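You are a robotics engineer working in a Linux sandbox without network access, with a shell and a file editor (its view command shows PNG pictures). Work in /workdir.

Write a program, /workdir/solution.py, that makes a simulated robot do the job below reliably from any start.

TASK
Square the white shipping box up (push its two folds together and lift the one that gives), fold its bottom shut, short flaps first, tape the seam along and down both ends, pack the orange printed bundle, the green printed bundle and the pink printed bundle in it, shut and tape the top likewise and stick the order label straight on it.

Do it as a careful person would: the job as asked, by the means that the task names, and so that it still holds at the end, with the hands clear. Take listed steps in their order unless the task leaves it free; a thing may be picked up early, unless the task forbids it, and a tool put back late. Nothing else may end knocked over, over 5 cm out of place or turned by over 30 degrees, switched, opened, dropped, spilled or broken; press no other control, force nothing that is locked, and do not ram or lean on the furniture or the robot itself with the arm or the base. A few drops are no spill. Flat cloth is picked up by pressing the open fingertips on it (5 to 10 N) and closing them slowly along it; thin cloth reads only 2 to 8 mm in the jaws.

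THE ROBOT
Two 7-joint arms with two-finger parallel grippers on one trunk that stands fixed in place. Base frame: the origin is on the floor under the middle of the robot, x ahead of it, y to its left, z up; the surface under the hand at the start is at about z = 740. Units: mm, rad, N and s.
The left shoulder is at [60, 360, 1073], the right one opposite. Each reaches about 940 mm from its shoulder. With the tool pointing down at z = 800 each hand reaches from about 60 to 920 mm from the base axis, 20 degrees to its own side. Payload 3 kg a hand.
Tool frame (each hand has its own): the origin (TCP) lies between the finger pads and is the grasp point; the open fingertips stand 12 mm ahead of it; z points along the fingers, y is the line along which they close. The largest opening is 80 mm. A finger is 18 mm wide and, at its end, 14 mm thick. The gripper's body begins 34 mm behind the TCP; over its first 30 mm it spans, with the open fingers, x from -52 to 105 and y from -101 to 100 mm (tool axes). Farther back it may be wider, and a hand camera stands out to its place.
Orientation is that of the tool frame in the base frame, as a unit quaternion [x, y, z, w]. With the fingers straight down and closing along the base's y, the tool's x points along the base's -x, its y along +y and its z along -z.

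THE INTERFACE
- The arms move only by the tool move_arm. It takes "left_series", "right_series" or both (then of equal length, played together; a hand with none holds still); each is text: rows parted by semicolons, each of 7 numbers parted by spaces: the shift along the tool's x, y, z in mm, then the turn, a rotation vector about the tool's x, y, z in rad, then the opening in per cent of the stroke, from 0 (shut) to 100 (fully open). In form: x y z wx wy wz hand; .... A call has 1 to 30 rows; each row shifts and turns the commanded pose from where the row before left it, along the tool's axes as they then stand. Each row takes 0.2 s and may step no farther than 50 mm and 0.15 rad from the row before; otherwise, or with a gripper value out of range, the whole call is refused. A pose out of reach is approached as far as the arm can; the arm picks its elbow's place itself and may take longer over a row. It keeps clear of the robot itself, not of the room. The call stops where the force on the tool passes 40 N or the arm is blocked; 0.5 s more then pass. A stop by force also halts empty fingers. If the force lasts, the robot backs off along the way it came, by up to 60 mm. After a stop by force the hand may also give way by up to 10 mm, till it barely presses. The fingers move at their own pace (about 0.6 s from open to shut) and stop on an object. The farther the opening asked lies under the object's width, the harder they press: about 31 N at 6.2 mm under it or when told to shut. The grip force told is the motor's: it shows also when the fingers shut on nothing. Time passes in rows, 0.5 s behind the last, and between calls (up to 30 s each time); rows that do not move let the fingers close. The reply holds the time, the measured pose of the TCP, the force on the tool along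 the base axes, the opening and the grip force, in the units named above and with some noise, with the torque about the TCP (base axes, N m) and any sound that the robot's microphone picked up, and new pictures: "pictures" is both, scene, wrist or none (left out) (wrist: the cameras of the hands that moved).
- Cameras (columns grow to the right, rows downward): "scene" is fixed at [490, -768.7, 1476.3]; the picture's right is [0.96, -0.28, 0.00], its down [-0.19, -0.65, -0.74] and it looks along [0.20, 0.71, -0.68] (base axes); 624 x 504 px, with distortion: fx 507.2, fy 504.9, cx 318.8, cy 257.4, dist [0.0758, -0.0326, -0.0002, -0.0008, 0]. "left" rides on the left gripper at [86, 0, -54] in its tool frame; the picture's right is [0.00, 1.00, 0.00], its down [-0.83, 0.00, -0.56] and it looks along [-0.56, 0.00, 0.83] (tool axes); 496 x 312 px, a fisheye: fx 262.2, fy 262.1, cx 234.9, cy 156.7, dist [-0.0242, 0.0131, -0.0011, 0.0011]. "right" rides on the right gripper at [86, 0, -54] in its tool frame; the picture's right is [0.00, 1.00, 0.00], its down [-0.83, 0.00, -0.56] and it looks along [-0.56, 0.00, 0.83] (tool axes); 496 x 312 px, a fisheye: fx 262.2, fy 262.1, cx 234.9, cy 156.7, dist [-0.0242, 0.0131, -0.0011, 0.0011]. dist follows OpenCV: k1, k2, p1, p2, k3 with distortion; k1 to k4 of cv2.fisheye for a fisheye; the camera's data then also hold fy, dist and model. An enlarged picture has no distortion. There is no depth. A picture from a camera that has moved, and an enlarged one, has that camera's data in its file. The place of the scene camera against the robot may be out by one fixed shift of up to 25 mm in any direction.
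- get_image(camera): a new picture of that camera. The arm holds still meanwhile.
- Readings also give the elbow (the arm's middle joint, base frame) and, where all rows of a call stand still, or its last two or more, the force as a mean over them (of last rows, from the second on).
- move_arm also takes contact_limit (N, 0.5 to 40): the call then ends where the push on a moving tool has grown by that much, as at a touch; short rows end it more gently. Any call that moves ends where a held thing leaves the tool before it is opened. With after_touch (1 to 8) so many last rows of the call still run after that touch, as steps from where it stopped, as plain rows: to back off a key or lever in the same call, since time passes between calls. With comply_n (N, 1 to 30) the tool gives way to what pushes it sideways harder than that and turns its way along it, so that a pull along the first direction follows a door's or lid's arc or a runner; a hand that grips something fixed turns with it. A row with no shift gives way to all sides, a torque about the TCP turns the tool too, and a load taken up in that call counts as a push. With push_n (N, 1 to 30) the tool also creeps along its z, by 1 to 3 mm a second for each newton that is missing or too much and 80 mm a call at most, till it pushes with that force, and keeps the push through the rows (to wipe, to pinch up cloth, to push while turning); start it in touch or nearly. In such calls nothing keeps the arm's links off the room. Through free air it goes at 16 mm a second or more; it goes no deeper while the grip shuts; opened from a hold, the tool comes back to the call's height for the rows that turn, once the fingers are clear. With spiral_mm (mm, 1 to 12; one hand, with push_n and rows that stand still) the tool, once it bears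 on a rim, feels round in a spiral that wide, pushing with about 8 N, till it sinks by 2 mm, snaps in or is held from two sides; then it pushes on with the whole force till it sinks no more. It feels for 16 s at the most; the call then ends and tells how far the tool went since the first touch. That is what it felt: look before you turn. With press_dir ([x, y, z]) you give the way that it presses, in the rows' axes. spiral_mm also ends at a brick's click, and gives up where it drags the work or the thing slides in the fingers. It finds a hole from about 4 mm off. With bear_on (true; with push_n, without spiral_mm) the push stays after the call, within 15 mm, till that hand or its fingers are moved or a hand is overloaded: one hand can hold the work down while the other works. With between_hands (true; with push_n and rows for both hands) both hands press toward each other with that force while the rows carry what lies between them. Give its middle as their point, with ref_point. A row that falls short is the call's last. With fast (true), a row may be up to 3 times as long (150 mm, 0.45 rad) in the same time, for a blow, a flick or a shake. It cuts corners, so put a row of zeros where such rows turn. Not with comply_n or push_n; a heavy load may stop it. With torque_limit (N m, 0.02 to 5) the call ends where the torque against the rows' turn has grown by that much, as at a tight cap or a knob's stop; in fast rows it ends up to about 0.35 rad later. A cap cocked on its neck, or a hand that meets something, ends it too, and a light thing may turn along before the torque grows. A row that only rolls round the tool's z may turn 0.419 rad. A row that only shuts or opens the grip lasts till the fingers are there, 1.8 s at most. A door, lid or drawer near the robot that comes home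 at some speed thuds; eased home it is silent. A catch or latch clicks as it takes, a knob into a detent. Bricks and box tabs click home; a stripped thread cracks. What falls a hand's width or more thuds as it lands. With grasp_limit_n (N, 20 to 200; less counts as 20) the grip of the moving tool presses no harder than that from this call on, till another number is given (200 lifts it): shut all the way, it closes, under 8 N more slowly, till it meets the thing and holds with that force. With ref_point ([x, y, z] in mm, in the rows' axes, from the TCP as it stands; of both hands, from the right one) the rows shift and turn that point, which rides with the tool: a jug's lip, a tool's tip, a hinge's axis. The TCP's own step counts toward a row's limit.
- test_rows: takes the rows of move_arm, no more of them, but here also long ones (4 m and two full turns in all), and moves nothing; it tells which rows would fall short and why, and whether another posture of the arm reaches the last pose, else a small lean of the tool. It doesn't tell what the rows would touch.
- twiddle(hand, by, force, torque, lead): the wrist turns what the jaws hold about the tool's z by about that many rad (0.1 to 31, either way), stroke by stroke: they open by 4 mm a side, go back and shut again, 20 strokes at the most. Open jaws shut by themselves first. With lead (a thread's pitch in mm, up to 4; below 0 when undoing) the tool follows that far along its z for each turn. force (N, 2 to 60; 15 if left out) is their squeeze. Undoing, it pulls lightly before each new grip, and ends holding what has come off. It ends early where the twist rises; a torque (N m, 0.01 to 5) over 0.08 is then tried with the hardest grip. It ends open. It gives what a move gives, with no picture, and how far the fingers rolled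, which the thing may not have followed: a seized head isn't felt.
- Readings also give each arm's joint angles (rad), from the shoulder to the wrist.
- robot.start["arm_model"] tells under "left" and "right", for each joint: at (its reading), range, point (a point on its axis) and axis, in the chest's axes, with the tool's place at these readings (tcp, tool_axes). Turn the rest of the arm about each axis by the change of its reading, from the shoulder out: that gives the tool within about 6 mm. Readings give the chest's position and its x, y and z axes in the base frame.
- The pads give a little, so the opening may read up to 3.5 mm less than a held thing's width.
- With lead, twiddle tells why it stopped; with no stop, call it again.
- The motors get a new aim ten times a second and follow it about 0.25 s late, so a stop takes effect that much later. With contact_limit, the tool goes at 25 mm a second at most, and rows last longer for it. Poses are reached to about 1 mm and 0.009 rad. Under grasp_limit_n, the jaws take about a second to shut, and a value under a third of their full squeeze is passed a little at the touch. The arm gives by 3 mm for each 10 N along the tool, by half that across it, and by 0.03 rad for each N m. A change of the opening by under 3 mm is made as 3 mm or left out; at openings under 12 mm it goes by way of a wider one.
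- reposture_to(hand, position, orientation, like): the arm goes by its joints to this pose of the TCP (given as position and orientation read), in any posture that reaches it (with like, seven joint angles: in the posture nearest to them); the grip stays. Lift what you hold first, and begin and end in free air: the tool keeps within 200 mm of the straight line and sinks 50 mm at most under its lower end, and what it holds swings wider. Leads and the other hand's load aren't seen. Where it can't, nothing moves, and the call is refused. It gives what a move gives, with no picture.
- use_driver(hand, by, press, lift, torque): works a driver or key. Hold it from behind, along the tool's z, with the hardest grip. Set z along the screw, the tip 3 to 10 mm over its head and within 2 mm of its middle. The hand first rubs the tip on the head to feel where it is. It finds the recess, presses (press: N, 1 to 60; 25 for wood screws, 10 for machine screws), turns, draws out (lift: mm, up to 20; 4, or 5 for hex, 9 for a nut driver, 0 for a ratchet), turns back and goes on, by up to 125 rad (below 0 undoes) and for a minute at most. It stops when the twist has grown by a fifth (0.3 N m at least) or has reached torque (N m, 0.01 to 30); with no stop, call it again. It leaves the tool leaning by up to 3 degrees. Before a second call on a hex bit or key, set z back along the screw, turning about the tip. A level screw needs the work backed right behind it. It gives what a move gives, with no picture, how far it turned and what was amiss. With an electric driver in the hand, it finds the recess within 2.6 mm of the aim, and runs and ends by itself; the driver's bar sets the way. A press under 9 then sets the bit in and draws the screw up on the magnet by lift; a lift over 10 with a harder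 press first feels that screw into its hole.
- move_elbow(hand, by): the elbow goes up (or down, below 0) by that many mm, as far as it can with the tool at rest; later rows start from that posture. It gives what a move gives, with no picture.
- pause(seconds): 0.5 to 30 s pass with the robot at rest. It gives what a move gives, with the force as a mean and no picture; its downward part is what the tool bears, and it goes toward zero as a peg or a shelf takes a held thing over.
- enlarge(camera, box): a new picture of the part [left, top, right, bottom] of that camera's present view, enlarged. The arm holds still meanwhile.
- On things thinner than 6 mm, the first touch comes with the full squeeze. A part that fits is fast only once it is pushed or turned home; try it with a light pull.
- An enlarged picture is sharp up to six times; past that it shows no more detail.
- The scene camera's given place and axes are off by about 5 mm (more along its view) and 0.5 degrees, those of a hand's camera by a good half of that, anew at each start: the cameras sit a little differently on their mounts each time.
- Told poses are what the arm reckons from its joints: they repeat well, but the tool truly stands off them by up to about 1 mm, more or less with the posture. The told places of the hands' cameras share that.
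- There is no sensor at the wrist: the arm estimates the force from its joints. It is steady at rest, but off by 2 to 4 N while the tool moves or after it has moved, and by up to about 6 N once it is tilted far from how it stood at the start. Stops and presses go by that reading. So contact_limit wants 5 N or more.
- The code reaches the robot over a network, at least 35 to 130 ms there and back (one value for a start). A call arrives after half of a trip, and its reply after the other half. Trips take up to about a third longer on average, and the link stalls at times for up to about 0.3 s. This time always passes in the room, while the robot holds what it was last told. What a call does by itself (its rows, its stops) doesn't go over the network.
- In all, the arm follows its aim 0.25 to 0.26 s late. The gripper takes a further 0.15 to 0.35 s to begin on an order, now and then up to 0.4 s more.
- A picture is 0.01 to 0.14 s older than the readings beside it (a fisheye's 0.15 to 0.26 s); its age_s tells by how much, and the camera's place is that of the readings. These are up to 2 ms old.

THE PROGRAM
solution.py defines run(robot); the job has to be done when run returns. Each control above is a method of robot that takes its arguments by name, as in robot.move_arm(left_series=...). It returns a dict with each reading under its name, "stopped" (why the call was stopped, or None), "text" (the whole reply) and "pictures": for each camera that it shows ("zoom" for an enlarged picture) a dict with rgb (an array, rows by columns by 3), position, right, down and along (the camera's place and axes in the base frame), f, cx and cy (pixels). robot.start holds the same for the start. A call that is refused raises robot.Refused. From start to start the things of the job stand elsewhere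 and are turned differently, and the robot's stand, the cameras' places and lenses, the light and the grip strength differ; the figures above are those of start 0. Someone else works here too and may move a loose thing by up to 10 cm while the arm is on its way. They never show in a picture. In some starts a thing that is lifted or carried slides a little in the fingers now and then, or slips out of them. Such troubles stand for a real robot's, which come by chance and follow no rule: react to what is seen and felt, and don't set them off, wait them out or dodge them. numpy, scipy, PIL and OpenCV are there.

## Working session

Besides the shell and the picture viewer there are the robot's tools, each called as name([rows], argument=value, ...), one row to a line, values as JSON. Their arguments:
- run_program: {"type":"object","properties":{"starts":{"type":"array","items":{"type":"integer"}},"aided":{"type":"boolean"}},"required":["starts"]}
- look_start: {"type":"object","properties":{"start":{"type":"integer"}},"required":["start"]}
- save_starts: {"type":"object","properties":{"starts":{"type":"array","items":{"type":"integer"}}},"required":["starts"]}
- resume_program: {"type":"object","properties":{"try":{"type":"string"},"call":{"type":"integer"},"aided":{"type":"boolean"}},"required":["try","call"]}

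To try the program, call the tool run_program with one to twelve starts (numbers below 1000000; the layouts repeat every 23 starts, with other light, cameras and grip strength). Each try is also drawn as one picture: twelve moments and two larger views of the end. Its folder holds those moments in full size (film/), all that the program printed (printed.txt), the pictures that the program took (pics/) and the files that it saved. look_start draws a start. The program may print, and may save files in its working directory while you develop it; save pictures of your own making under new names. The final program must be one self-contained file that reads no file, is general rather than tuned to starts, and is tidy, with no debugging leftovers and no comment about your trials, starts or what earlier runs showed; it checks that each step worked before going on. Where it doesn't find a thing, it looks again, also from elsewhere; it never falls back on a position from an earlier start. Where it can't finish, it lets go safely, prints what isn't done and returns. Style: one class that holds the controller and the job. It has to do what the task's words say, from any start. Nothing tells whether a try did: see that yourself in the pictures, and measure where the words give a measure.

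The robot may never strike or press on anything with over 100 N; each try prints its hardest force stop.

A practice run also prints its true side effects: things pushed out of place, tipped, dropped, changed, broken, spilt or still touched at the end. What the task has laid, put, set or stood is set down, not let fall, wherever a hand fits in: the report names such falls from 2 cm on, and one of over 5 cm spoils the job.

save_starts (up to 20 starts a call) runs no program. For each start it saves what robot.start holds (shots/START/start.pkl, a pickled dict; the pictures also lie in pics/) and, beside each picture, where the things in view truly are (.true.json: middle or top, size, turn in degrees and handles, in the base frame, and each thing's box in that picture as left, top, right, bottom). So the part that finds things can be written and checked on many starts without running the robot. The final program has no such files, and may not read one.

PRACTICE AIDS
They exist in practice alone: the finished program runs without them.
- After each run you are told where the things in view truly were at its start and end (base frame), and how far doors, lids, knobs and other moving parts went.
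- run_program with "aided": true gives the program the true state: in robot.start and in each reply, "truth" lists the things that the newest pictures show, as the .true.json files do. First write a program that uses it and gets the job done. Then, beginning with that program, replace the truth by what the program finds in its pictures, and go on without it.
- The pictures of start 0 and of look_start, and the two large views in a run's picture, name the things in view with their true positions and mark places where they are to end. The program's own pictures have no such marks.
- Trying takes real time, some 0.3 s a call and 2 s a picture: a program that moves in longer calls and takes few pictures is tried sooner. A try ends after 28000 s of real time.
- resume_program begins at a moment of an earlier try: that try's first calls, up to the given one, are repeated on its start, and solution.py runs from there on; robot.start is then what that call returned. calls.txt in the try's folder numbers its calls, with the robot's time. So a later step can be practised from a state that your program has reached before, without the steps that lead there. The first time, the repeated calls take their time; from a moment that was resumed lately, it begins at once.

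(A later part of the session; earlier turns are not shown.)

run_program(starts=[230,231,232,233,234,235,236,237,238,239])

```text
start 230: the program ran to its end; ended at 1114 s after 416 calls; force stops 0; side effects: none; picture: runs/146_start230/film.png
truly, at the start (base frame, mm): white shipping box middle [703.0, 70.0, 742.0], turned -90.0 degrees; orange printed bundle middle [728.0, 265.0, 754.0], turned 1.0 degrees; white shipping box inside top [663.0, 70.0, 823.0], turned -90.0 degrees; green printed bundle middle [734.0, 340.0, 754.0], turned -1.0 degrees; pink printed bundle middle [692.0, 502.0, 754.0], turned 147.0 degrees; order label middle [773.0, -465.0, 815.0], turned -90.0 degrees; white shipping box back bottom flap middle [617.0, -90.0, 751.0], turned to 0.0 degrees (shut 90.0, open 0.0); white shipping box back wall middle [703.0, -90.0, 751.0], turned to 178.0 degrees (shut 90.0, open 0.0); white shipping box back top flap middle [789.0, -90.0, 751.0], turned to 0.0 degrees (shut 90.0, open 0.0); red tape gun middle [742.0, -326.0, 769.0], turned 2.0 degrees; white shipping box front bottom flap middle [617.0, 70.0, 742.0], turned to 0.0 degrees (shut 90.0, open 0.0); white shipping box left bottom flap middle [621.0, 125.0, 748.0], turned to 0.0 degrees (shut 90.0, open 0.0); white shipping box left wall middle [703.0, 125.0, 748.0], turned to 2.0 degrees (shut 90.0, open 0.0); white shipping box front top flap middle [789.0, 70.0, 742.0], turned to 0.0 degrees (shut 90.0, open 0.0); white shipping box left top flap middle [785.0, 125.0, 748.0], turned to 0.0 degrees (shut 90.0, open 0.0); label feeder middle [799.0, -465.0, 777.0], turned -90.0 degrees
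truly, at the end (base frame, mm): white shipping box middle [636.0, -107.0, 787.0], turned 167.0 degrees; order label middle [644.0, -59.0, 835.0], turned -102.0 degrees; white shipping box front top flap middle [645.0, -67.0, 833.0], turned to 90.2 degrees (shut 90.0, open 0.0); white shipping box right top flap middle [559.0, -5.0, 829.0], turned to 89.9 degrees (shut 90.0, open 0.0); red tape gun middle [721.0, -297.0, 769.0], turned 3.0 degrees; white shipping box back top flap middle [661.0, 14.0, 833.0], turned to 90.2 degrees (shut 90.0, open 0.0); white shipping box back wall middle [669.0, 54.0, 787.0], turned to 90.9 degrees (shut 90.0, open 0.0)
truly, parts that move: white shipping box back bottom flap turns from 90 (shut) to 0 (open) degrees: 0 at the start, -0.2 to 90.5 on the way, 90 at the end; white shipping box back wall turns from 90 (shut) to 0 (open) degrees: 178 at the start, 45 to 178 on the way, 90.9 at the end; white shipping box back top flap turns from 90 (shut) to 0 (open) degrees: 0 at the start, -146.2 to 90.3 on the way, 90.2 at the end; white shipping box front bottom flap turns from 90 (shut) to 0 (open) degrees: 0 at the start, -0.1 to 90.4 on the way, 90 at the end; white shipping box left bottom flap turns from 90 (shut) to 0 (open) degrees: 0 at the start, 0 to 152.3 on the way, 89.7 at the end; white shipping box left wall turns from 90 (shut) to 0 (open) degrees: 2 at the start, 2 to 135 on the way, 89.1 at the end; white shipping box front top flap turns from 90 (shut) to 0 (open) degrees: 0 at the start, -148.7 to 90.3 on the way, 90.2 at the end; white shipping box left top flap turns from 90 (shut) to 0 (open) degrees: 0 at the start, 0 to 124.5 on the way, 89.9 at the end
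The box is packed, taped and labelled.

start 231: the program ran to its end; ended at 1086 s after 414 calls; force stops 0; side effects: none; picture: runs/146_start231/film.png
truly, at the start (base frame, mm): white shipping box middle [654.0, -73.0, 742.0], turned -96.0 degrees; orange printed bundle middle [696.0, 145.0, 754.0], turned 5.0 degrees; white shipping box inside top [615.0, -69.0, 823.0], turned -96.0 degrees; green printed bundle middle [728.0, 234.0, 754.0], turned -3.0 degrees; pink printed bundle middle [723.0, 315.0, 754.0], turned 6.0 degrees; order label middle [711.0, -589.0, 815.0], turned -100.0 degrees; white shipping box back bottom flap middle [552.0, -223.0, 751.0], turned to 0.0 degrees (shut 90.0, open 0.0); white shipping box back wall middle [638.0, -232.0, 751.0], turned to 178.0 degrees (shut 90.0, open 0.0); white shipping box front bottom flap middle [569.0, -64.0, 742.0], turned to 0.0 degrees (shut 90.0, open 0.0); white shipping box left bottom flap middle [578.0, -10.0, 748.0], turned to 0.0 degrees (shut 90.0, open 0.0); white shipping box back top flap middle [724.0, -241.0, 751.0], turned to 0.0 degrees (shut 90.0, open 0.0); white shipping box left wall middle [660.0, -18.0, 748.0], turned to 2.0 degrees (shut 90.0, open 0.0); white shipping box front top flap middle [740.0, -82.0, 742.0], turned to 0.0 degrees (shut 90.0, open 0.0); white shipping box left top flap middle [742.0, -27.0, 748.0], turned to 0.0 degrees (shut 90.0, open 0.0)
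truly, at the end (base frame, mm): white shipping box middle [624.0, -178.0, 787.0], turned 162.0 degrees; order label middle [641.0, -138.0, 835.0], turned -108.0 degrees; white shipping box front top flap middle [637.0, -139.0, 833.0], turned to 90.1 degrees (shut 90.0, open 0.0); white shipping box right top flap middle [557.0, -68.0, 829.0], turned to 89.9 degrees (shut 90.0, open 0.0); white shipping box back top flap middle [659.0, -60.0, 833.0], turned to 90.2 degrees (shut 90.0, open 0.0); white shipping box left top flap middle [739.0, -131.0, 829.0], turned to 89.9 degrees (shut 90.0, open 0.0); white shipping box right wall middle [518.0, -56.0, 787.0], turned to 88.6 degrees (shut 90.0, open 0.0)
truly, parts that move: white shipping box back bottom flap turns from 90 (shut) to 0 (open) degrees: 0 at the start, -0.3 to 90.5 on the way, 90 at the end; white shipping box back wall turns from 90 (shut) to 0 (open) degrees: 178 at the start, 45 to 178 on the way, 91.4 at the end; white shipping box front bottom flap turns from 90 (shut) to 0 (open) degrees: 0 at the start, -0.1 to 90.4 on the way, 90 at the end; white shipping box left bottom flap turns from 90 (shut) to 0 (open) degrees: 0 at the start, 0 to 151.9 on the way, 89.7 at the end; white shipping box back top flap turns from 90 (shut) to 0 (open) degrees: 0 at the start, -144.5 to 90.3 on the way, 90.2 at the end; white shipping box left wall turns from 90 (shut) to 0 (open) degrees: 2 at the start, 2 to 135 on the way, 88.6 at the end; white shipping box front top flap turns from 90 (shut) to 0 (open) degrees: 0 at the start, -149.1 to 90.3 on the way, 90.1 at the end; white shipping box left top flap turns from 90 (shut) to 0 (open) degrees: 0 at the start, 0 to 125.8 on the way, 89.9 at the end
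The box is packed, taped and labelled.

start 232: the program ran to its end; ended at 1076 s after 403 calls; force stops 0; side effects: none; picture: runs/146_start232/film.png
truly, at the start (base frame, mm): orange printed bundle middle [747.0, 253.0, 754.0], turned -5.0 degrees; white shipping box inside top [685.0, 65.0, 823.0], turned -93.0 degrees; green printed bundle middle [790.0, 336.0, 754.0], turned 5.0 degrees; pink printed bundle middle [821.0, 405.0, 754.0], turned -180.0 degrees; order label middle [797.0, -504.0, 815.0], turned -75.0 degrees; white shipping box back bottom flap middle [631.0, -93.0, 751.0], turned to 0.0 degrees (shut 90.0, open 0.0); white shipping box right bottom flap middle [632.0, -148.0, 745.0], turned to -0.0 degrees (shut 90.0, open 0.0); white shipping box left bottom flap middle [644.0, 122.0, 748.0], turned to 0.0 degrees (shut 90.0, open 0.0); white shipping box back wall middle [717.0, -97.0, 751.0], turned to 178.0 degrees (shut 90.0, open 0.0); white shipping box right wall middle [714.0, -152.0, 745.0], turned to 2.0 degrees (shut 90.0, open 0.0); white shipping box front bottom flap middle [638.0, 67.0, 742.0], turned to 0.0 degrees (shut 90.0, open 0.0); white shipping box left wall middle [727.0, 118.0, 748.0], turned to 2.0 degrees (shut 90.0, open 0.0); red tape gun middle [751.0, -307.0, 769.0], turned 5.0 degrees; white shipping box back top flap middle [803.0, -101.0, 751.0], turned to 0.0 degrees (shut 90.0, open 0.0)
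truly, at the end (base frame, mm): white shipping box middle [637.0, -122.0, 787.0], turned 168.0 degrees; order label middle [639.0, -78.0, 835.0], turned -102.0 degrees; white shipping box front top flap middle [645.0, -83.0, 833.0], turned to 90.2 degrees (shut 90.0, open 0.0); white shipping box right top flap middle [558.0, -22.0, 829.0], turned to 89.9 degrees (shut 90.0, open 0.0); red tape gun middle [751.0, -305.0, 769.0], turned 6.0 degrees; white shipping box back top flap middle [660.0, -2.0, 833.0], turned to 90.2 degrees (shut 90.0, open 0.0); white shipping box left top flap middle [746.0, -62.0, 829.0], turned to 89.9 degrees (shut 90.0, open 0.0); white shipping box right wall middle [519.0, -14.0, 787.0], turned to 89.1 degrees (shut 90.0, open 0.0)
truly, parts that move: white shipping box back bottom flap turns from 90 (shut) to 0 (open) degrees: 0 at the start, -0.1 to 90.5 on the way, 90 at the end; white shipping box right bottom flap turns from 90 (shut) to 0 (open) degrees: -0 at the start, -0 to 154.7 on the way, 89.7 at the end; white shipping box left bottom flap turns from 90 (shut) to 0 (open) degrees: 0 at the start, 0 to 152.3 on the way, 89.7 at the end; white shipping box back wall turns from 90 (shut) to 0 (open) degrees: 178 at the start, 45 to 178 on the way, 90.9 at the end; white shipping box right wall turns from 90 (shut) to 0 (open) degrees: 2 at the start, 2 to 135 on the way, 89.1 at the end; white shipping box front bottom flap turns from 90 (shut) to 0 (open) degrees: 0 at the start, -0.2 to 90.4 on the way, 90 at the end; white shipping box left wall turns from 90 (shut) to 0 (open) degrees: 2 at the start, 2 to 135 on the way, 89.1 at the end; white shipping box back top flap turns from 90 (shut) to 0 (open) degrees: 0 at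 the start, -146.4 to 90.3 on the way, 90.2 at the end
The box is packed, taped and labelled.

start 233: the program ran to its end; ended at 1126 s after 425 calls; force stops 0; side effects: none; picture: runs/146_start233/film.png
truly, at the start (base frame, mm): white shipping box middle [673.0, 49.0, 742.0], turned -89.0 degrees; orange printed bundle middle [853.0, -87.0, 754.0], turned -90.0 degrees; white shipping box inside top [633.0, 48.0, 823.0], turned -89.0 degrees; green printed bundle middle [749.0, 271.0, 754.0], turned -165.0 degrees; pink printed bundle middle [842.0, 438.0, 754.0], turned -11.0 degrees; order label middle [691.0, -555.0, 815.0], turned -67.0 degrees; white shipping box left bottom flap middle [589.0, 103.0, 748.0], turned to 0.0 degrees (shut 90.0, open 0.0); white shipping box back wall middle [675.0, -111.0, 751.0], turned to 178.0 degrees (shut 90.0, open 0.0); white shipping box back bottom flap middle [589.0, -112.0, 751.0], turned to 0.0 degrees (shut 90.0, open 0.0); red tape gun middle [742.0, -357.0, 769.0], turned -1.0 degrees; white shipping box front bottom flap middle [586.0, 48.0, 742.0], turned to 0.0 degrees (shut 90.0, open 0.0); white shipping box left wall middle [672.0, 104.0, 748.0], turned to 2.0 degrees (shut 90.0, open 0.0); white shipping box back top flap middle [762.0, -110.0, 751.0], turned to 0.0 degrees (shut 90.0, open 0.0); white shipping box left top flap middle [754.0, 105.0, 748.0], turned to 0.0 degrees (shut 90.0, open 0.0); white shipping box front top flap middle [759.0, 50.0, 742.0], turned to 0.0 degrees (shut 90.0, open 0.0); label feeder middle [715.0, -545.0, 777.0], turned -67.0 degrees
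truly, at the end (base frame, mm): white shipping box middle [641.0, -33.0, 787.0], turned 166.0 degrees; order label middle [646.0, 10.0, 835.0], turned -104.0 degrees; white shipping box right top flap middle [567.0, 71.0, 829.0], turned to 89.9 degrees (shut 90.0, open 0.0); white shipping box back top flap middle [669.0, 86.0, 833.0], turned to 90.2 degrees (shut 90.0, open 0.0); white shipping box right wall middle [527.0, 80.0, 787.0], turned to 89.1 degrees (shut 90.0, open 0.0); white shipping box back wall middle [679.0, 126.0, 787.0], turned to 90.9 degrees (shut 90.0, open 0.0); white shipping box front top flap middle [651.0, 6.0, 833.0], turned to 90.2 degrees (shut 90.0, open 0.0); red tape gun middle [744.0, -342.0, 769.0], turned -2.0 degrees
truly, parts that move: white shipping box left bottom flap turns from 90 (shut) to 0 (open) degrees: 0 at the start, 0 to 154.4 on the way, 89.7 at the end; white shipping box back wall turns from 90 (shut) to 0 (open) degrees: 178 at the start, 45 to 178 on the way, 90.9 at the end; white shipping box back bottom flap turns from 90 (shut) to 0 (open) degrees: 0 at the start, -0.5 to 90.4 on the way, 90 at the end; white shipping box front bottom flap turns from 90 (shut) to 0 (open) degrees: 0 at the start, -0.2 to 90.5 on the way, 90 at the end; white shipping box left wall turns from 90 (shut) to 0 (open) degrees: 2 at the start, 2 to 135 on the way, 89.1 at the end; white shipping box back top flap turns from 90 (shut) to 0 (open) degrees: 0 at the start, -147.1 to 90.3 on the way, 90.2 at the end; white shipping box left top flap turns from 90 (shut) to 0 (open) degrees: 0 at the start, 0 to 121.4 on the way, 89.9 at the end; white shipping box front top flap turns from 90 (shut) to 0 (open) degrees: 0 at the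 start, -148.9 to 90.3 on the way, 90.2 at the end
The box is packed, taped and labelled.

start 234: the program ran to its end; ended at 1107 s after 407 calls; force stops 0; side effects: none; picture: runs/146_start234/film.png
truly, at the start (base frame, mm): white shipping box middle [670.0, 129.0, 742.0], turned -94.0 degrees; orange printed bundle middle [731.0, 357.0, 754.0], turned -2.0 degrees; white shipping box inside top [631.0, 132.0, 823.0], turned -94.0 degrees; green printed bundle middle [729.0, 480.0, 754.0], turned 0.0 degrees; pink printed bundle middle [709.0, 568.0, 754.0], turned -179.0 degrees; order label middle [833.0, -398.0, 815.0], turned -78.0 degrees; white shipping box back wall middle [658.0, -30.0, 751.0], turned to 178.0 degrees (shut 90.0, open 0.0); white shipping box right bottom flap middle [572.0, -79.0, 745.0], turned to -0.0 degrees (shut 90.0, open 0.0); white shipping box back bottom flap middle [572.0, -23.0, 751.0], turned to 0.0 degrees (shut 90.0, open 0.0); white shipping box back top flap middle [744.0, -37.0, 751.0], turned to 0.0 degrees (shut 90.0, open 0.0); red tape gun middle [803.0, -233.0, 769.0], turned -3.0 degrees; white shipping box front bottom flap middle [584.0, 136.0, 742.0], turned to 0.0 degrees (shut 90.0, open 0.0); white shipping box front top flap middle [756.0, 123.0, 742.0], turned to 0.0 degrees (shut 90.0, open 0.0); label feeder middle [858.0, -392.0, 777.0], turned -78.0 degrees
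truly, at the end (base frame, mm): white shipping box middle [645.0, -83.0, 787.0], turned 170.0 degrees; order label middle [645.0, -40.0, 835.0], turned -100.0 degrees; white shipping box front top flap middle [653.0, -43.0, 833.0], turned to 90.2 degrees (shut 90.0, open 0.0); white shipping box right top flap middle [563.0, 16.0, 829.0], turned to 89.9 degrees (shut 90.0, open 0.0); white shipping box back top flap middle [662.0, 38.0, 833.0], turned to 90.2 degrees (shut 90.0, open 0.0); white shipping box back wall middle [669.0, 79.0, 787.0], turned to 92.0 degrees (shut 90.0, open 0.0); white shipping box right wall middle [522.0, 22.0, 787.0], turned to 88.0 degrees (shut 90.0, open 0.0)
truly, parts that move: white shipping box back wall turns from 90 (shut) to 0 (open) degrees: 178 at the start, 45 to 178 on the way, 92 at the end; white shipping box right bottom flap turns from 90 (shut) to 0 (open) degrees: -0 at the start, -0 to 152.5 on the way, 89.8 at the end; white shipping box back bottom flap turns from 90 (shut) to 0 (open) degrees: 0 at the start, -0.6 to 90.4 on the way, 90 at the end; white shipping box back top flap turns from 90 (shut) to 0 (open) degrees: 0 at the start, -145.6 to 90.3 on the way, 90.2 at the end; white shipping box front bottom flap turns from 90 (shut) to 0 (open) degrees: 0 at the start, -0.3 to 90.4 on the way, 90 at the end; white shipping box front top flap turns from 90 (shut) to 0 (open) degrees: 0 at the start, -149.1 to 90.3 on the way, 90.2 at the end; white shipping box left bottom flap turns from 90 (shut) to 0 (open) degrees: 0 at the start, 0 to 152.2 on the way, 89.7 at the end; white shipping box left wall turns from 90 (shut) to 0 (open) degrees: 2 at the start, 2 to 135 on the way, 88 at the end
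The box is packed, taped and labelled.

start 235: the program ran to its end; ended at 1073 s after 401 calls; force stops 0; side effects: none; picture: runs/146_start235/film.png
truly, at the start (base frame, mm): white shipping box middle [680.0, 23.0, 742.0], turned -74.0 degrees; orange printed bundle middle [897.0, 216.0, 754.0], turned 180.0 degrees; white shipping box inside top [642.0, 12.0, 823.0], turned -74.0 degrees; green printed bundle middle [805.0, 300.0, 754.0], turned 4.0 degrees; pink printed bundle middle [834.0, 398.0, 754.0], turned 165.0 degrees; order label middle [875.0, -541.0, 815.0], turned -110.0 degrees; white shipping box back bottom flap middle [641.0, -154.0, 751.0], turned to 0.0 degrees (shut 90.0, open 0.0); white shipping box left wall middle [664.0, 76.0, 748.0], turned to 2.0 degrees (shut 90.0, open 0.0); white shipping box back wall middle [724.0, -130.0, 751.0], turned to 178.0 degrees (shut 90.0, open 0.0); white shipping box left top flap middle [744.0, 99.0, 748.0], turned to 0.0 degrees (shut 90.0, open 0.0); white shipping box left bottom flap middle [585.0, 54.0, 748.0], turned to 0.0 degrees (shut 90.0, open 0.0); white shipping box front bottom flap middle [597.0, 0.0, 742.0], turned to 0.0 degrees (shut 90.0, open 0.0); red tape gun middle [773.0, -357.0, 769.0], turned 2.0 degrees; white shipping box front top flap middle [763.0, 47.0, 742.0], turned to 0.0 degrees (shut 90.0, open 0.0); white shipping box back top flap middle [807.0, -106.0, 751.0], turned to 0.0 degrees (shut 90.0, open 0.0)
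truly, at the end (base frame, mm): white shipping box middle [660.0, -142.0, 787.0], turned 164.0 degrees; order label middle [672.0, -101.0, 835.0], turned -106.0 degrees; white shipping box front top flap middle [671.0, -103.0, 833.0], turned to 90.2 degrees (shut 90.0, open 0.0); white shipping box right top flap middle [590.0, -37.0, 829.0], turned to 89.9 degrees (shut 90.0, open 0.0); white shipping box right wall middle [551.0, -26.0, 787.0], turned to 90.1 degrees (shut 90.0, open 0.0); white shipping box back top flap middle [694.0, -24.0, 833.0], turned to 90.2 degrees (shut 90.0, open 0.0); white shipping box left top flap middle [775.0, -90.0, 829.0], turned to 89.9 degrees (shut 90.0, open 0.0)
truly, parts that move: white shipping box back bottom flap turns from 90 (shut) to 0 (open) degrees: 0 at the start, -0.5 to 90.4 on the way, 90 at the end; white shipping box left wall turns from 90 (shut) to 0 (open) degrees: 2 at the start, 2 to 135 on the way, 90.1 at the end; white shipping box back wall turns from 90 (shut) to 0 (open) degrees: 178 at the start, 45 to 178 on the way, 89.9 at the end; white shipping box left top flap turns from 90 (shut) to 0 (open) degrees: 0 at the start, 0 to 123.6 on the way, 89.9 at the end; white shipping box left bottom flap turns from 90 (shut) to 0 (open) degrees: 0 at the start, 0 to 152.3 on the way, 89.7 at the end; white shipping box front bottom flap turns from 90 (shut) to 0 (open) degrees: 0 at the start, 0 to 90.4 on the way, 90 at the end; white shipping box front top flap turns from 90 (shut) to 0 (open) degrees: 0 at the start, -149.3 to 90.3 on the way, 90.2 at the end; white shipping box back top flap turns from 90 (shut) to 0 (open) degrees: 0 at the start, -146.2 to 90.3 on the way, 90.2 at the end
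The box is packed, taped and labelled.

start 236: the program ran to its end; ended at 1225 s after 457 calls; force stops 0; side effects: none; picture: runs/146_start236/film.png
truly, at the start (base frame, mm): white shipping box middle [753.0, 70.0, 742.0], turned -90.0 degrees; orange printed bundle middle [778.0, 265.0, 754.0], turned 1.0 degrees; white shipping box inside top [713.0, 70.0, 823.0], turned -90.0 degrees; green printed bundle middle [784.0, 340.0, 754.0], turned -1.0 degrees; pink printed bundle middle [742.0, 463.0, 754.0], turned -19.0 degrees; order label middle [823.0, -465.0, 815.0], turned -90.0 degrees; white shipping box back bottom flap middle [667.0, -90.0, 751.0], turned to 0.0 degrees (shut 90.0, open 0.0); white shipping box left bottom flap middle [671.0, 125.0, 748.0], turned to 0.0 degrees (shut 90.0, open 0.0); white shipping box back wall middle [753.0, -90.0, 751.0], turned to 178.0 degrees (shut 90.0, open 0.0); white shipping box front bottom flap middle [667.0, 70.0, 742.0], turned to 0.0 degrees (shut 90.0, open 0.0); white shipping box left wall middle [753.0, 125.0, 748.0], turned to 2.0 degrees (shut 90.0, open 0.0); red tape gun middle [792.0, -326.0, 769.0], turned 2.0 degrees; white shipping box back top flap middle [839.0, -90.0, 751.0], turned to 0.0 degrees (shut 90.0, open 0.0); white shipping box left top flap middle [835.0, 125.0, 748.0], turned to 0.0 degrees (shut 90.0, open 0.0); white shipping box front top flap middle [839.0, 70.0, 742.0], turned to 0.0 degrees (shut 90.0, open 0.0)
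truly, at the end (base frame, mm): white shipping box middle [661.0, -99.0, 787.0], turned 162.0 degrees; order label middle [671.0, -56.0, 835.0], turned -107.0 degrees; white shipping box front top flap middle [673.0, -60.0, 833.0], turned to 90.2 degrees (shut 90.0, open 0.0); white shipping box right top flap middle [594.0, 9.0, 829.0], turned to 89.9 degrees (shut 90.0, open 0.0); white shipping box right wall middle [555.0, 21.0, 787.0], turned to 89.7 degrees (shut 90.0, open 0.0); white shipping box back top flap middle [698.0, 18.0, 833.0], turned to 90.2 degrees (shut 90.0, open 0.0)
truly, parts that move: white shipping box back bottom flap turns from 90 (shut) to 0 (open) degrees: 0 at the start, -0.7 to 90.5 on the way, 90 at the end; white shipping box left bottom flap turns from 90 (shut) to 0 (open) degrees: 0 at the start, 0 to 153.7 on the way, 89.7 at the end; white shipping box back wall turns from 90 (shut) to 0 (open) degrees: 178 at the start, 45 to 178 on the way, 90.3 at the end; white shipping box front bottom flap turns from 90 (shut) to 0 (open) degrees: 0 at the start, -0.1 to 90.5 on the way, 90 at the end; white shipping box left wall turns from 90 (shut) to 0 (open) degrees: 2 at the start, 2 to 135 on the way, 89.7 at the end; white shipping box back top flap turns from 90 (shut) to 0 (open) degrees: 0 at the start, -145.4 to 90.3 on the way, 90.2 at the end; white shipping box left top flap turns from 90 (shut) to 0 (open) degrees: 0 at the start, 0 to 124 on the way, 89.9 at the end; white shipping box front top flap turns from 90 (shut) to 0 (open) degrees: 0 at the start, -149 to 90.3 on the way, 90.2 at the end
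The box is packed, taped and labelled.

start 237: the program ran to its end; ended at 1077 s after 402 calls; force stops 0; side effects: none; picture: runs/146_start237/film.png
truly, at the start (base frame, mm): white shipping box middle [666.0, 113.0, 742.0], turned -86.0 degrees; orange printed bundle middle [733.0, 300.0, 754.0], turned -4.0 degrees; white shipping box inside top [627.0, 111.0, 823.0], turned -86.0 degrees; green printed bundle middle [843.0, 400.0, 754.0], turned 2.0 degrees; pink printed bundle middle [779.0, 493.0, 754.0], turned -15.0 degrees; order label middle [897.0, -426.0, 815.0], turned -92.0 degrees; white shipping box back bottom flap middle [590.0, -52.0, 751.0], turned to 0.0 degrees (shut 90.0, open 0.0); white shipping box back wall middle [676.0, -47.0, 751.0], turned to 178.0 degrees (shut 90.0, open 0.0); white shipping box front bottom flap middle [580.0, 108.0, 742.0], turned to 0.0 degrees (shut 90.0, open 0.0); white shipping box left bottom flap middle [581.0, 163.0, 748.0], turned to 0.0 degrees (shut 90.0, open 0.0); white shipping box left wall middle [663.0, 168.0, 748.0], turned to 2.0 degrees (shut 90.0, open 0.0); white shipping box back top flap middle [762.0, -41.0, 751.0], turned to 0.0 degrees (shut 90.0, open 0.0); white shipping box left top flap middle [745.0, 173.0, 748.0], turned to 0.0 degrees (shut 90.0, open 0.0); white shipping box front top flap middle [752.0, 118.0, 742.0], turned to 0.0 degrees (shut 90.0, open 0.0)
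truly, at the end (base frame, mm): white shipping box middle [668.0, -81.0, 787.0], turned 164.0 degrees; order label middle [680.0, -35.0, 835.0], turned -105.0 degrees; white shipping box right top flap middle [597.0, 26.0, 829.0], turned to 89.9 degrees (shut 90.0, open 0.0); white shipping box front top flap middle [679.0, -42.0, 833.0], turned to 90.2 degrees (shut 90.0, open 0.0); white shipping box right wall middle [557.0, 37.0, 787.0], turned to 88.4 degrees (shut 90.0, open 0.0); white shipping box back top flap middle [698.0, 38.0, 833.0], turned to 90.2 degrees (shut 90.0, open 0.0); white shipping box back wall middle [710.0, 77.0, 787.0], turned to 91.6 degrees (shut 90.0, open 0.0)
truly, parts that move: white shipping box back bottom flap turns from 90 (shut) to 0 (open) degrees: 0 at the start, -0.3 to 90.4 on the way, 90 at the end; white shipping box back wall turns from 90 (shut) to 0 (open) degrees: 178 at the start, 45 to 178 on the way, 91.6 at the end; white shipping box front bottom flap turns from 90 (shut) to 0 (open) degrees: 0 at the start, 0 to 90.4 on the way, 90 at the end; white shipping box left bottom flap turns from 90 (shut) to 0 (open) degrees: 0 at the start, 0 to 151.2 on the way, 89.7 at the end; white shipping box left wall turns from 90 (shut) to 0 (open) degrees: 2 at the start, 2 to 135 on the way, 88.4 at the end; white shipping box back top flap turns from 90 (shut) to 0 (open) degrees: 0 at the start, -146.4 to 90.3 on the way, 90.2 at the end; white shipping box left top flap turns from 90 (shut) to 0 (open) degrees: 0 at the start, 0 to 121.4 on the way, 89.9 at the end; white shipping box front top flap turns from 90 (shut) to 0 (open) degrees: 0 at the start, -149.3 to 90.3 on the way, 90.2 at the end
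The box is packed, taped and labelled.

start 238: the program ran to its end; ended at 1079 s after 407 calls; force stops 0; side effects: none; picture: runs/146_start238/film.png
truly, at the start (base frame, mm): orange printed bundle middle [714.0, 252.0, 754.0], turned -3.0 degrees; white shipping box inside top [663.0, 70.0, 823.0], turned -90.0 degrees; green printed bundle middle [603.0, 434.0, 754.0], turned 99.0 degrees; pink printed bundle middle [801.0, 433.0, 754.0], turned -82.0 degrees; order label middle [695.0, -482.0, 815.0], turned -95.0 degrees; white shipping box back bottom flap middle [617.0, -90.0, 751.0], turned to 0.0 degrees (shut 90.0, open 0.0); white shipping box right bottom flap middle [621.0, -145.0, 745.0], turned to -0.0 degrees (shut 90.0, open 0.0); white shipping box front bottom flap middle [617.0, 70.0, 742.0], turned to 0.0 degrees (shut 90.0, open 0.0); white shipping box back wall middle [703.0, -90.0, 751.0], turned to 178.0 degrees (shut 90.0, open 0.0); white shipping box left bottom flap middle [621.0, 125.0, 748.0], turned to 0.0 degrees (shut 90.0, open 0.0); white shipping box left wall middle [703.0, 125.0, 748.0], turned to 2.0 degrees (shut 90.0, open 0.0); white shipping box back top flap middle [789.0, -90.0, 751.0], turned to 0.0 degrees (shut 90.0, open 0.0); red tape gun middle [732.0, -285.0, 769.0], turned 0.0 degrees; white shipping box left top flap middle [785.0, 125.0, 748.0], turned to 0.0 degrees (shut 90.0, open 0.0); white shipping box front top flap middle [789.0, 70.0, 742.0], turned to 0.0 degrees (shut 90.0, open 0.0)
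truly, at the end (base frame, mm): white shipping box middle [629.0, -93.0, 787.0], turned 166.0 degrees; order label middle [641.0, -52.0, 836.0], turned -104.0 degrees; white shipping box front top flap middle [639.0, -54.0, 833.0], turned to 90.2 degrees (shut 90.0, open 0.0); white shipping box right top flap middle [554.0, 10.0, 829.0], turned to 89.9 degrees (shut 90.0, open 0.0); white shipping box back top flap middle [656.0, 27.0, 833.0], turned to 90.2 degrees (shut 90.0, open 0.0); red tape gun middle [732.0, -281.0, 769.0], turned 0.0 degrees; white shipping box back wall middle [666.0, 66.0, 787.0], turned to 91.1 degrees (shut 90.0, open 0.0); white shipping box right wall middle [514.0, 20.0, 787.0], turned to 88.9 degrees (shut 90.0, open 0.0); label feeder middle [721.0, -484.0, 777.0], turned -95.0 degrees
truly, parts that move: white shipping box back bottom flap turns from 90 (shut) to 0 (open) degrees: 0 at the start, -0.3 to 90.4 on the way, 90 at the end; white shipping box right bottom flap turns from 90 (shut) to 0 (open) degrees: -0 at the start, -0 to 153.1 on the way, 89.8 at the end; white shipping box front bottom flap turns from 90 (shut) to 0 (open) degrees: 0 at the start, -0.5 to 90.4 on the way, 90 at the end; white shipping box back wall turns from 90 (shut) to 0 (open) degrees: 178 at the start, 45 to 178 on the way, 91.1 at the end; white shipping box left bottom flap turns from 90 (shut) to 0 (open) degrees: 0 at the start, 0 to 152.7 on the way, 89.7 at the end; white shipping box left wall turns from 90 (shut) to 0 (open) degrees: 2 at the start, 2 to 135 on the way, 88.9 at the end; white shipping box back top flap turns from 90 (shut) to 0 (open) degrees: 0 at the start, -145.2 to 90.3 on the way, 90.2 at the end; white shipping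 box left top flap turns from 90 (shut) to 0 (open) degrees: 0 at the start, 0 to 126.2 on the way, 89.9 at the end
The box is packed, taped and labelled.

start 239: the program ran to its end; ended at 1315 s after 507 calls; force stops 0; side effects: none; picture: runs/146_start239/film.png
truly, at the start (base frame, mm): white shipping box middle [703.0, 70.0, 742.0], turned -90.0 degrees; orange printed bundle middle [728.0, 265.0, 754.0], turned 1.0 degrees; white shipping box inside top [663.0, 70.0, 823.0], turned -90.0 degrees; green printed bundle middle [734.0, 340.0, 754.0], turned -1.0 degrees; pink printed bundle middle [740.0, 415.0, 754.0], turned 0.0 degrees; order label middle [773.0, -465.0, 815.0], turned -90.0 degrees; white shipping box back bottom flap middle [617.0, -90.0, 751.0], turned to 0.0 degrees (shut 90.0, open 0.0); white shipping box right bottom flap middle [621.0, -145.0, 745.0], turned to -0.0 degrees (shut 90.0, open 0.0); white shipping box back wall middle [703.0, -90.0, 751.0], turned to 178.0 degrees (shut 90.0, open 0.0); white shipping box back top flap middle [789.0, -90.0, 751.0], turned to 0.0 degrees (shut 90.0, open 0.0); red tape gun middle [742.0, -326.0, 769.0], turned 2.0 degrees; white shipping box front bottom flap middle [617.0, 70.0, 742.0], turned to 0.0 degrees (shut 90.0, open 0.0); white shipping box left bottom flap middle [621.0, 125.0, 748.0], turned to 0.0 degrees (shut 90.0, open 0.0); white shipping box front top flap middle [789.0, 70.0, 742.0], turned to 0.0 degrees (shut 90.0, open 0.0); white shipping box left wall middle [703.0, 125.0, 748.0], turned to 2.0 degrees (shut 90.0, open 0.0); white shipping box left top flap middle [785.0, 125.0, 748.0], turned to 0.0 degrees (shut 90.0, open 0.0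)
truly, at the end (base frame, mm): white shipping box middle [633.0, -106.0, 787.0], turned 166.0 degrees; order label middle [640.0, -63.0, 835.0], turned -105.0 degrees; white shipping box front top flap middle [643.0, -67.0, 833.0], turned to 90.2 degrees (shut 90.0, open 0.0); red tape gun middle [714.0, -302.0, 769.0], turned 3.0 degrees; white shipping box right top flap middle [559.0, -3.0, 829.0], turned to 89.9 degrees (shut 90.0, open 0.0); white shipping box back top flap middle [662.0, 13.0, 833.0], turned to 90.2 degrees (shut 90.0, open 0.0); white shipping box back wall middle [672.0, 53.0, 787.0], turned to 90.3 degrees (shut 90.0, open 0.0)
truly, parts that move: white shipping box back bottom flap turns from 90 (shut) to 0 (open) degrees: 0 at the start, 0 to 90.5 on the way, 90 at the end; white shipping box right bottom flap turns from 90 (shut) to 0 (open) degrees: -0 at the start, -0 to 152 on the way, 89.8 at the end; white shipping box back wall turns from 90 (shut) to 0 (open) degrees: 178 at the start, 45 to 178 on the way, 90.3 at the end; white shipping box back top flap turns from 90 (shut) to 0 (open) degrees: 0 at the start, -146.7 to 90.3 on the way, 90.2 at the end; white shipping box front bottom flap turns from 90 (shut) to 0 (open) degrees: 0 at the start, 0 to 90.5 on the way, 90 at the end; white shipping box left bottom flap turns from 90 (shut) to 0 (open) degrees: 0 at the start, 0 to 152.7 on the way, 89.7 at the end; white shipping box front top flap turns from 90 (shut) to 0 (open) degrees: 0 at the start, -149.5 to 90.3 on the way, 90.2 at the end; white shipping box left wall turns from 90 (shut) to 0 (open) degrees: 2 at the start, 2 to 135 on the way, 89.7 at the end
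The box is packed, taped and labelled.
```

View /workdir/runs/146_start239/film.png

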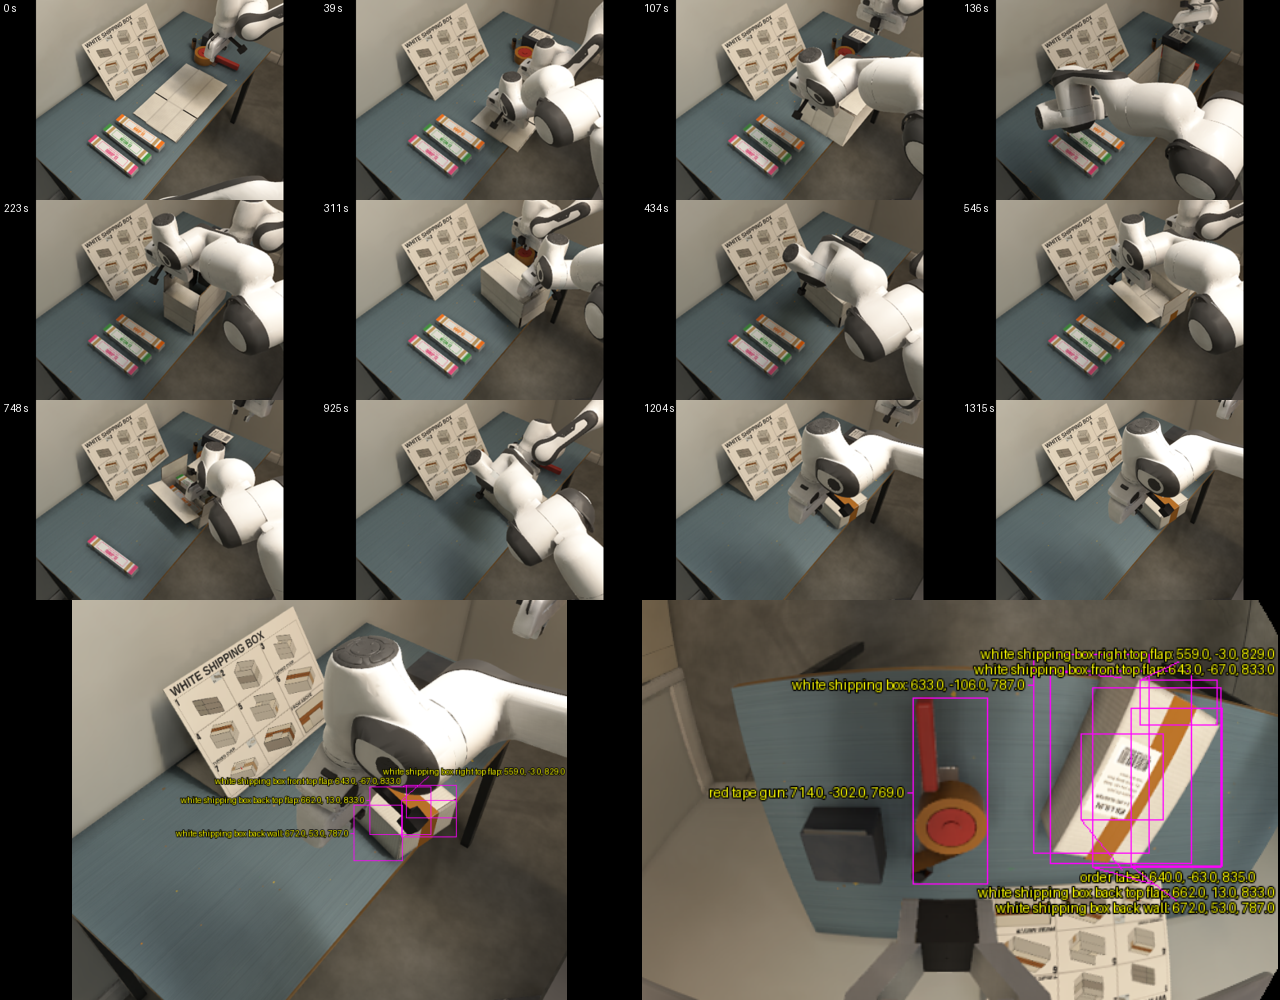

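```bash
cd /workdir/runs; ls 146_start239 146_start239/film; head -c 1200 146_start239/calls.txt; echo; for s in 230 231 232 233 234 235 236 237 238 239; do echo "== $s"; grep -n -i -E "left the|leaves|thud|slip|stopp|refus" 146_start$s/calls.txt | cut -c1-200 | head -8; done; cat ../dev/ends.py
```

```text
146_start239:
calls.txt
film
film.png
pics
printed.txt
solution.py

146_start239/film:
00_0s.png
01_39s.png
02_107s.png
03_136s.png
04_223s.png
05_311s.png
06_434s.png
07_545s.png
08_748s.png
09_925s.png
10_1204s.png
11_1315s.png
1 0.1 s get_image
2 0.3 s get_image
3 1.6 s move_arm
4 4.1 s reposture_to
5 5.8 s reposture_to
6 5.9 s get_image
7 6.0 s get_image
8 7.2 s move_arm
9 7.5 s get_image
10 7.6 s get_image
11 27.9 s move_arm
12 28.0 s get_image
13 28.1 s get_image
14 32.2 s move_arm
15 33.6 s move_arm
16 35.8 s move_arm
17 39.2 s move_arm
18 40.4 s move_arm
19 42.6 s move_arm
20 42.8 s get_image
21 42.9 s get_image
22 47.1 s move_arm
23 48.5 s move_arm
24 50.8 s move_arm
25 55.2 s move_arm
26 61.8 s move_arm
27 63.8 s move_arm
28 94.4 s pause
29 101.1 s move_arm
30 102.5 s move_arm
31 103.9 s move_arm
32 106.7 s move_arm
33 108.7 s move_arm
34 109.0 s get_image
35 109.1 s get_image
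36 111.4 s move_arm
37 114.4 s reposture_to
38 115.2 s move_arm
39 118.2 s reposture_to
40 121.0 s move_arm
41 123.8 s move_arm
42 125.0 s move_arm
43 126.0 s move_arm
44 127.1 s move_arm
45 128.1 s move_arm
46 132.3 s move_arm
47 134.8 s move_arm
48 136.2 s move_arm
49 137.2 s move_arm
50 139.9 s reposture_to
51 142.6 s reposture_to
52 146.4 s move_arm
53 146.5 s get_image
54 146.7 s get_image
55 152.5 s move_arm
56 153.7 s move_arm
57 158.9 s move_arm
58 189.6 s pause
59 193.8 s move_arm
60 198.0 s move_arm
61 198.1 s get_
== 230
== 231
== 232
== 233
== 234
== 235
== 236
== 237
== 238
== 239
from lib import *
ims=[]
for run in sys.argv[1:]:
    for f in sorted(glob.glob('/workdir/runs/%s/v*ends.pkl'%run)):
        d=pickle.load(open(f,'rb')); (h,c),=d['pictures'].items(); top=913.7 if 'green' in d['things'] else 834.5
        o,u,n=axes(d['box'],top); s=-1 if h=='left' else 1; k=1.3
        a=np.arange(-85,85,1/k); b=np.arange(15,-100,-1/k)
        x,y=project(c,o+s*137.5*u+a[None,:,None]*n+b[:,None,None]*Z)
        im=np.ascontiguousarray(cv2.remap(c['rgb'],x.astype(np.float32),y.astype(np.float32),cv2.INTER_CUBIC)[:,:,::-1])
        for z in range(0,100,10): cv2.line(im,(0,int((15+z)*k)),(12 if z%50==0 else 5,int((15+z)*k)),(0,255,255),1)
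        cv2.putText(im,'%s %s %s'%(run.split('start')[1],'bot' if top>900 else 'top','near' if s<0 else 'far'),(14,10),0,0.4,(255,0,0),1); ims.append(im)
mont(ims,min(8,len(ims)))
```

```bash
cd /workdir/runs; tail -n 135 146_start239/calls.txt | awk '{printf "%s:%s:%s ", $1,$2,substr($4,1,4)}'; echo; echo; tail -n 62 146_start238/calls.txt | awk '{printf "%s:%s:%s ", $1,$2,substr($4,1,4)}'; echo; ls 146_start239/pics | grep png | tr '\n' ' '; echo; for s in 230 231 232 233 234 235 236 237 238 239; do echo -n "$s pauses at: "; grep pause 146_start$s/calls.txt | awk '{printf "%s(%s) ", $1,$2}'; echo; done; cat ../dev/show.py
```

```text
373:1005.6:move 374:1006.6:move 375:1008.9:repo 376:1009.7:move 377:1012.3:move 378:1012.4:get_ 379:1014.0:move 380:1015.4:repo 381:1017.4:move 382:1017.6:get_ 383:1022.9:move 384:1028.9:move 385:1031.1:move 386:1032.3:move 387:1035.7:move 388:1038.0:move 389:1040.2:move 390:1043.8:move 391:1043.9:get_ 392:1045.9:move 393:1048.7:move 394:1048.8:get_ 395:1050.0:move 396:1052.3:repo 397:1053.9:move 398:1054.0:get_ 399:1057.3:move 400:1058.5:move 401:1058.6:get_ 402:1061.5:move 403:1063.5:move 404:1065.7:move 405:1067.7:move 406:1074.4:move 407:1081.0:move 408:1083.4:move 409:1084.4:move 410:1087.3:move 411:1089.3:move 412:1090.7:move 413:1092.7:move 414:1094.3:move 415:1097.3:move 416:1102.3:move 417:1103.6:move 418:1104.8:move 419:1106.0:move 420:1107.2:move 421:1108.4:move 422:1110.1:move 423:1111.9:move 424:1115.7:move 425:1117.9:move 426:1124.5:move 427:1127.4:move 428:1132.0:move 429:1133.6:move 430:1134.8:move 431:1136.0:move 432:1139.3:move 433:1142.7:move 434:1144.1:move 435:1145.3:move 436:1148.2:move 437:1150.6:move 438:1152.2:move 439:1155.5:repo 440:1160.7:move 441:1161.5:move 442:1168.3:move 443:1175.0:move 444:1179.0:move 445:1180.8:move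 446:1182.8:move 447:1184.6:move 448:1186.6:move 449:1186.7:get_ 450:1191.8:move 451:1192.0:get_ 452:1192.1:get_ 453:1193.3:move 454:1196.0:repo 455:1199.4:move 456:1199.5:get_ 457:1203.8:move 458:1208.8:move 459:1211.2:move 460:1212.2:move 461:1214.2:move 462:1216.1:move 463:1220.8:move 464:1223.2:move 465:1223.3:get_ 466:1227.6:move 467:1227.7:get_ 468:1231.2:repo 469:1233.9:move 470:1237.3:move 471:1241.9:move 472:1244.3:move 473:1246.5:move 474:1249.3:move 475:1252.5:move 476:1254.9:move 477:1257.3:move 478:1258.8:move 479:1262.2:repo 480:1262.3:get_ 481:1264.4:move 482:1265.2:move 483:1266.0:repo 484:1266.8:move 485:1273.6:move 486:1278.0:move 487:1280.2:move 488:1282.5:move 489:1283.7:move 490:1285.1:move 491:1287.3:move 492:1288.5:move 493:1290.0:move 494:1292.2:move 495:1293.4:move 496:1294.8:move 497:1297.0:move 498:1298.4:move 499:1300.2:move 500:1301.0:repo 501:1304.5:repo 502:1309.1:move 503:1309.2:get_ 504:1309.3:get_ 505:1310.5:move 506:1313.2:repo 507:1315.4:repo 

346:951.1:move 347:952.8:move 348:954.6:move 349:954.6:get_ 350:959.6:move 351:959.7:get_ 352:959.7:get_ 353:960.9:move 354:963.5:repo 355:966.9:move 356:966.9:get_ 357:971.2:move 358:975.3:move 359:977.6:move 360:978.6:move 361:980.5:move 362:982.3:move 363:986.8:move 364:989.2:move 365:989.2:get_ 366:993.5:move 367:993.5:get_ 368:997.9:repo 369:1000.5:move 370:1003.8:move 371:1008.4:move 372:1010.9:move 373:1013.0:move 374:1015.0:move 375:1018.1:move 376:1020.5:move 377:1022.9:move 378:1024.2:move 379:1027.5:repo 380:1027.5:get_ 381:1029.5:move 382:1030.3:move 383:1031.1:repo 384:1031.8:move 385:1038.4:move 386:1042.7:move 387:1044.9:move 388:1047.0:move 389:1048.2:move 390:1049.5:move 391:1051.7:move 392:1052.9:move 393:1054.2:move 394:1056.4:move 395:1057.6:move 396:1058.9:move 397:1061.1:move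 398:1062.2:move 399:1064.0:move 400:1064.7:repo 401:1068.1:repo 402:1072.5:move 403:1072.5:get_ 404:1072.5:get_ 405:1073.7:move 406:1076.4:repo 407:1078.6:repo 
000_left.png 000_right.png 000_scene.png 001_left.png 002_right.png 007_left.png 008_right.png 010_left.png 011_right.png 014_left.png 015_right.png 024_left.png 025_right.png 044_left.png 045_right.png 068_left.png 069_right.png 078_left.png 079_right.png 084_left.png 085_right.png 088_left.png 089_right.png 103_left.png 104_right.png 117_right.png 122_right.png 132_right.png 143_right.png 146_right.png 200_right.png 202_left.png 203_right.png 223_left.png 224_right.png 232_left.png 233_right.png 238_left.png 250_right.png 257_left.png 258_right.png 264_left.png 280_left.png 281_right.png 286_left.png 290_left.png 306_left.png 307_right.png 312_left.png 317_left.png 328_right.png 337_left.png 338_right.png 343_left.png 355_right.png 362_left.png 363_right.png 377_left.png 378_right.png 402_right.png 407_right.png 410_right.png 423_right.png 427_right.png 437_right.png 440_right.png 444_right.png 447_right.png 497_right.png 499_left.png 500_right.png 504_right.png 514_right.png 516_left.png 529_right.png 553_left.png 554_right.png 
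230 pauses at: 28(93.2) 58(188.9) 87(276.5) 277(753.8) 296(837.2) 
231 pauses at: 28(90.8) 58(184.5) 87(271.1) 272(730.6) 291(812.8) 
232 pauses at: 28(93.7) 58(188.7) 87(276.2) 265(721.5) 284(804.5) 
233 pauses at: 28(91.5) 58(184.6) 87(269.8) 286(768.3) 305(850.5) 
234 pauses at: 28(96.0) 58(190.7) 87(276.9) 271(753.6) 290(836.8) 
235 pauses at: 28(94.8) 58(191.2) 87(278.0) 263(721.6) 282(803.2) 
236 pauses at: 28(93.8) 58(190.6) 87(279.3) 308(826.4) 327(908.2) 
237 pauses at: 28(93.2) 58(188.3) 87(275.7) 263(717.8) 282(799.1) 
238 pauses at: 28(91.5) 58(184.9) 87(270.3) 268(721.9) 287(804.3) 
239 pauses at: 28(94.4) 58(189.6) 87(277.1) 331(872.1) 350(956.0) 
import sys, cv2, glob, numpy as np
t=sys.argv[1]; ims=[]
for n in sys.argv[3:]:
    f=sorted(glob.glob('/workdir/runs/%s/pics/%s*.png'%(t,n)) or glob.glob('/workdir/runs/%s/film/%s*.png'%(t,n.lstrip('f'))))[0]
    im=cv2.imread(f); im=cv2.resize(im,None,fx=312/im.shape[0],fy=312/im.shape[0]); cv2.putText(im,f.split('/')[-1][:-4],(4,14),0,.5,(0,255,255),1); ims.append(im)
k=int(sys.argv[2]); H=max(i.shape[0] for i in ims); W=max(i.shape[1] for i in ims)
ims=[np.pad(i,((0,H-i.shape[0]+2),(0,W-i.shape[1]+2),(0,0))) for i in ims]; ims+=[np.zeros_like(ims[0])]*(-len(ims)%k)
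cv2.imwrite('/workdir/pics/m.png',np.vstack([np.hstack(ims[i:i+k]) for i in range(0,len(ims),k)]))
```

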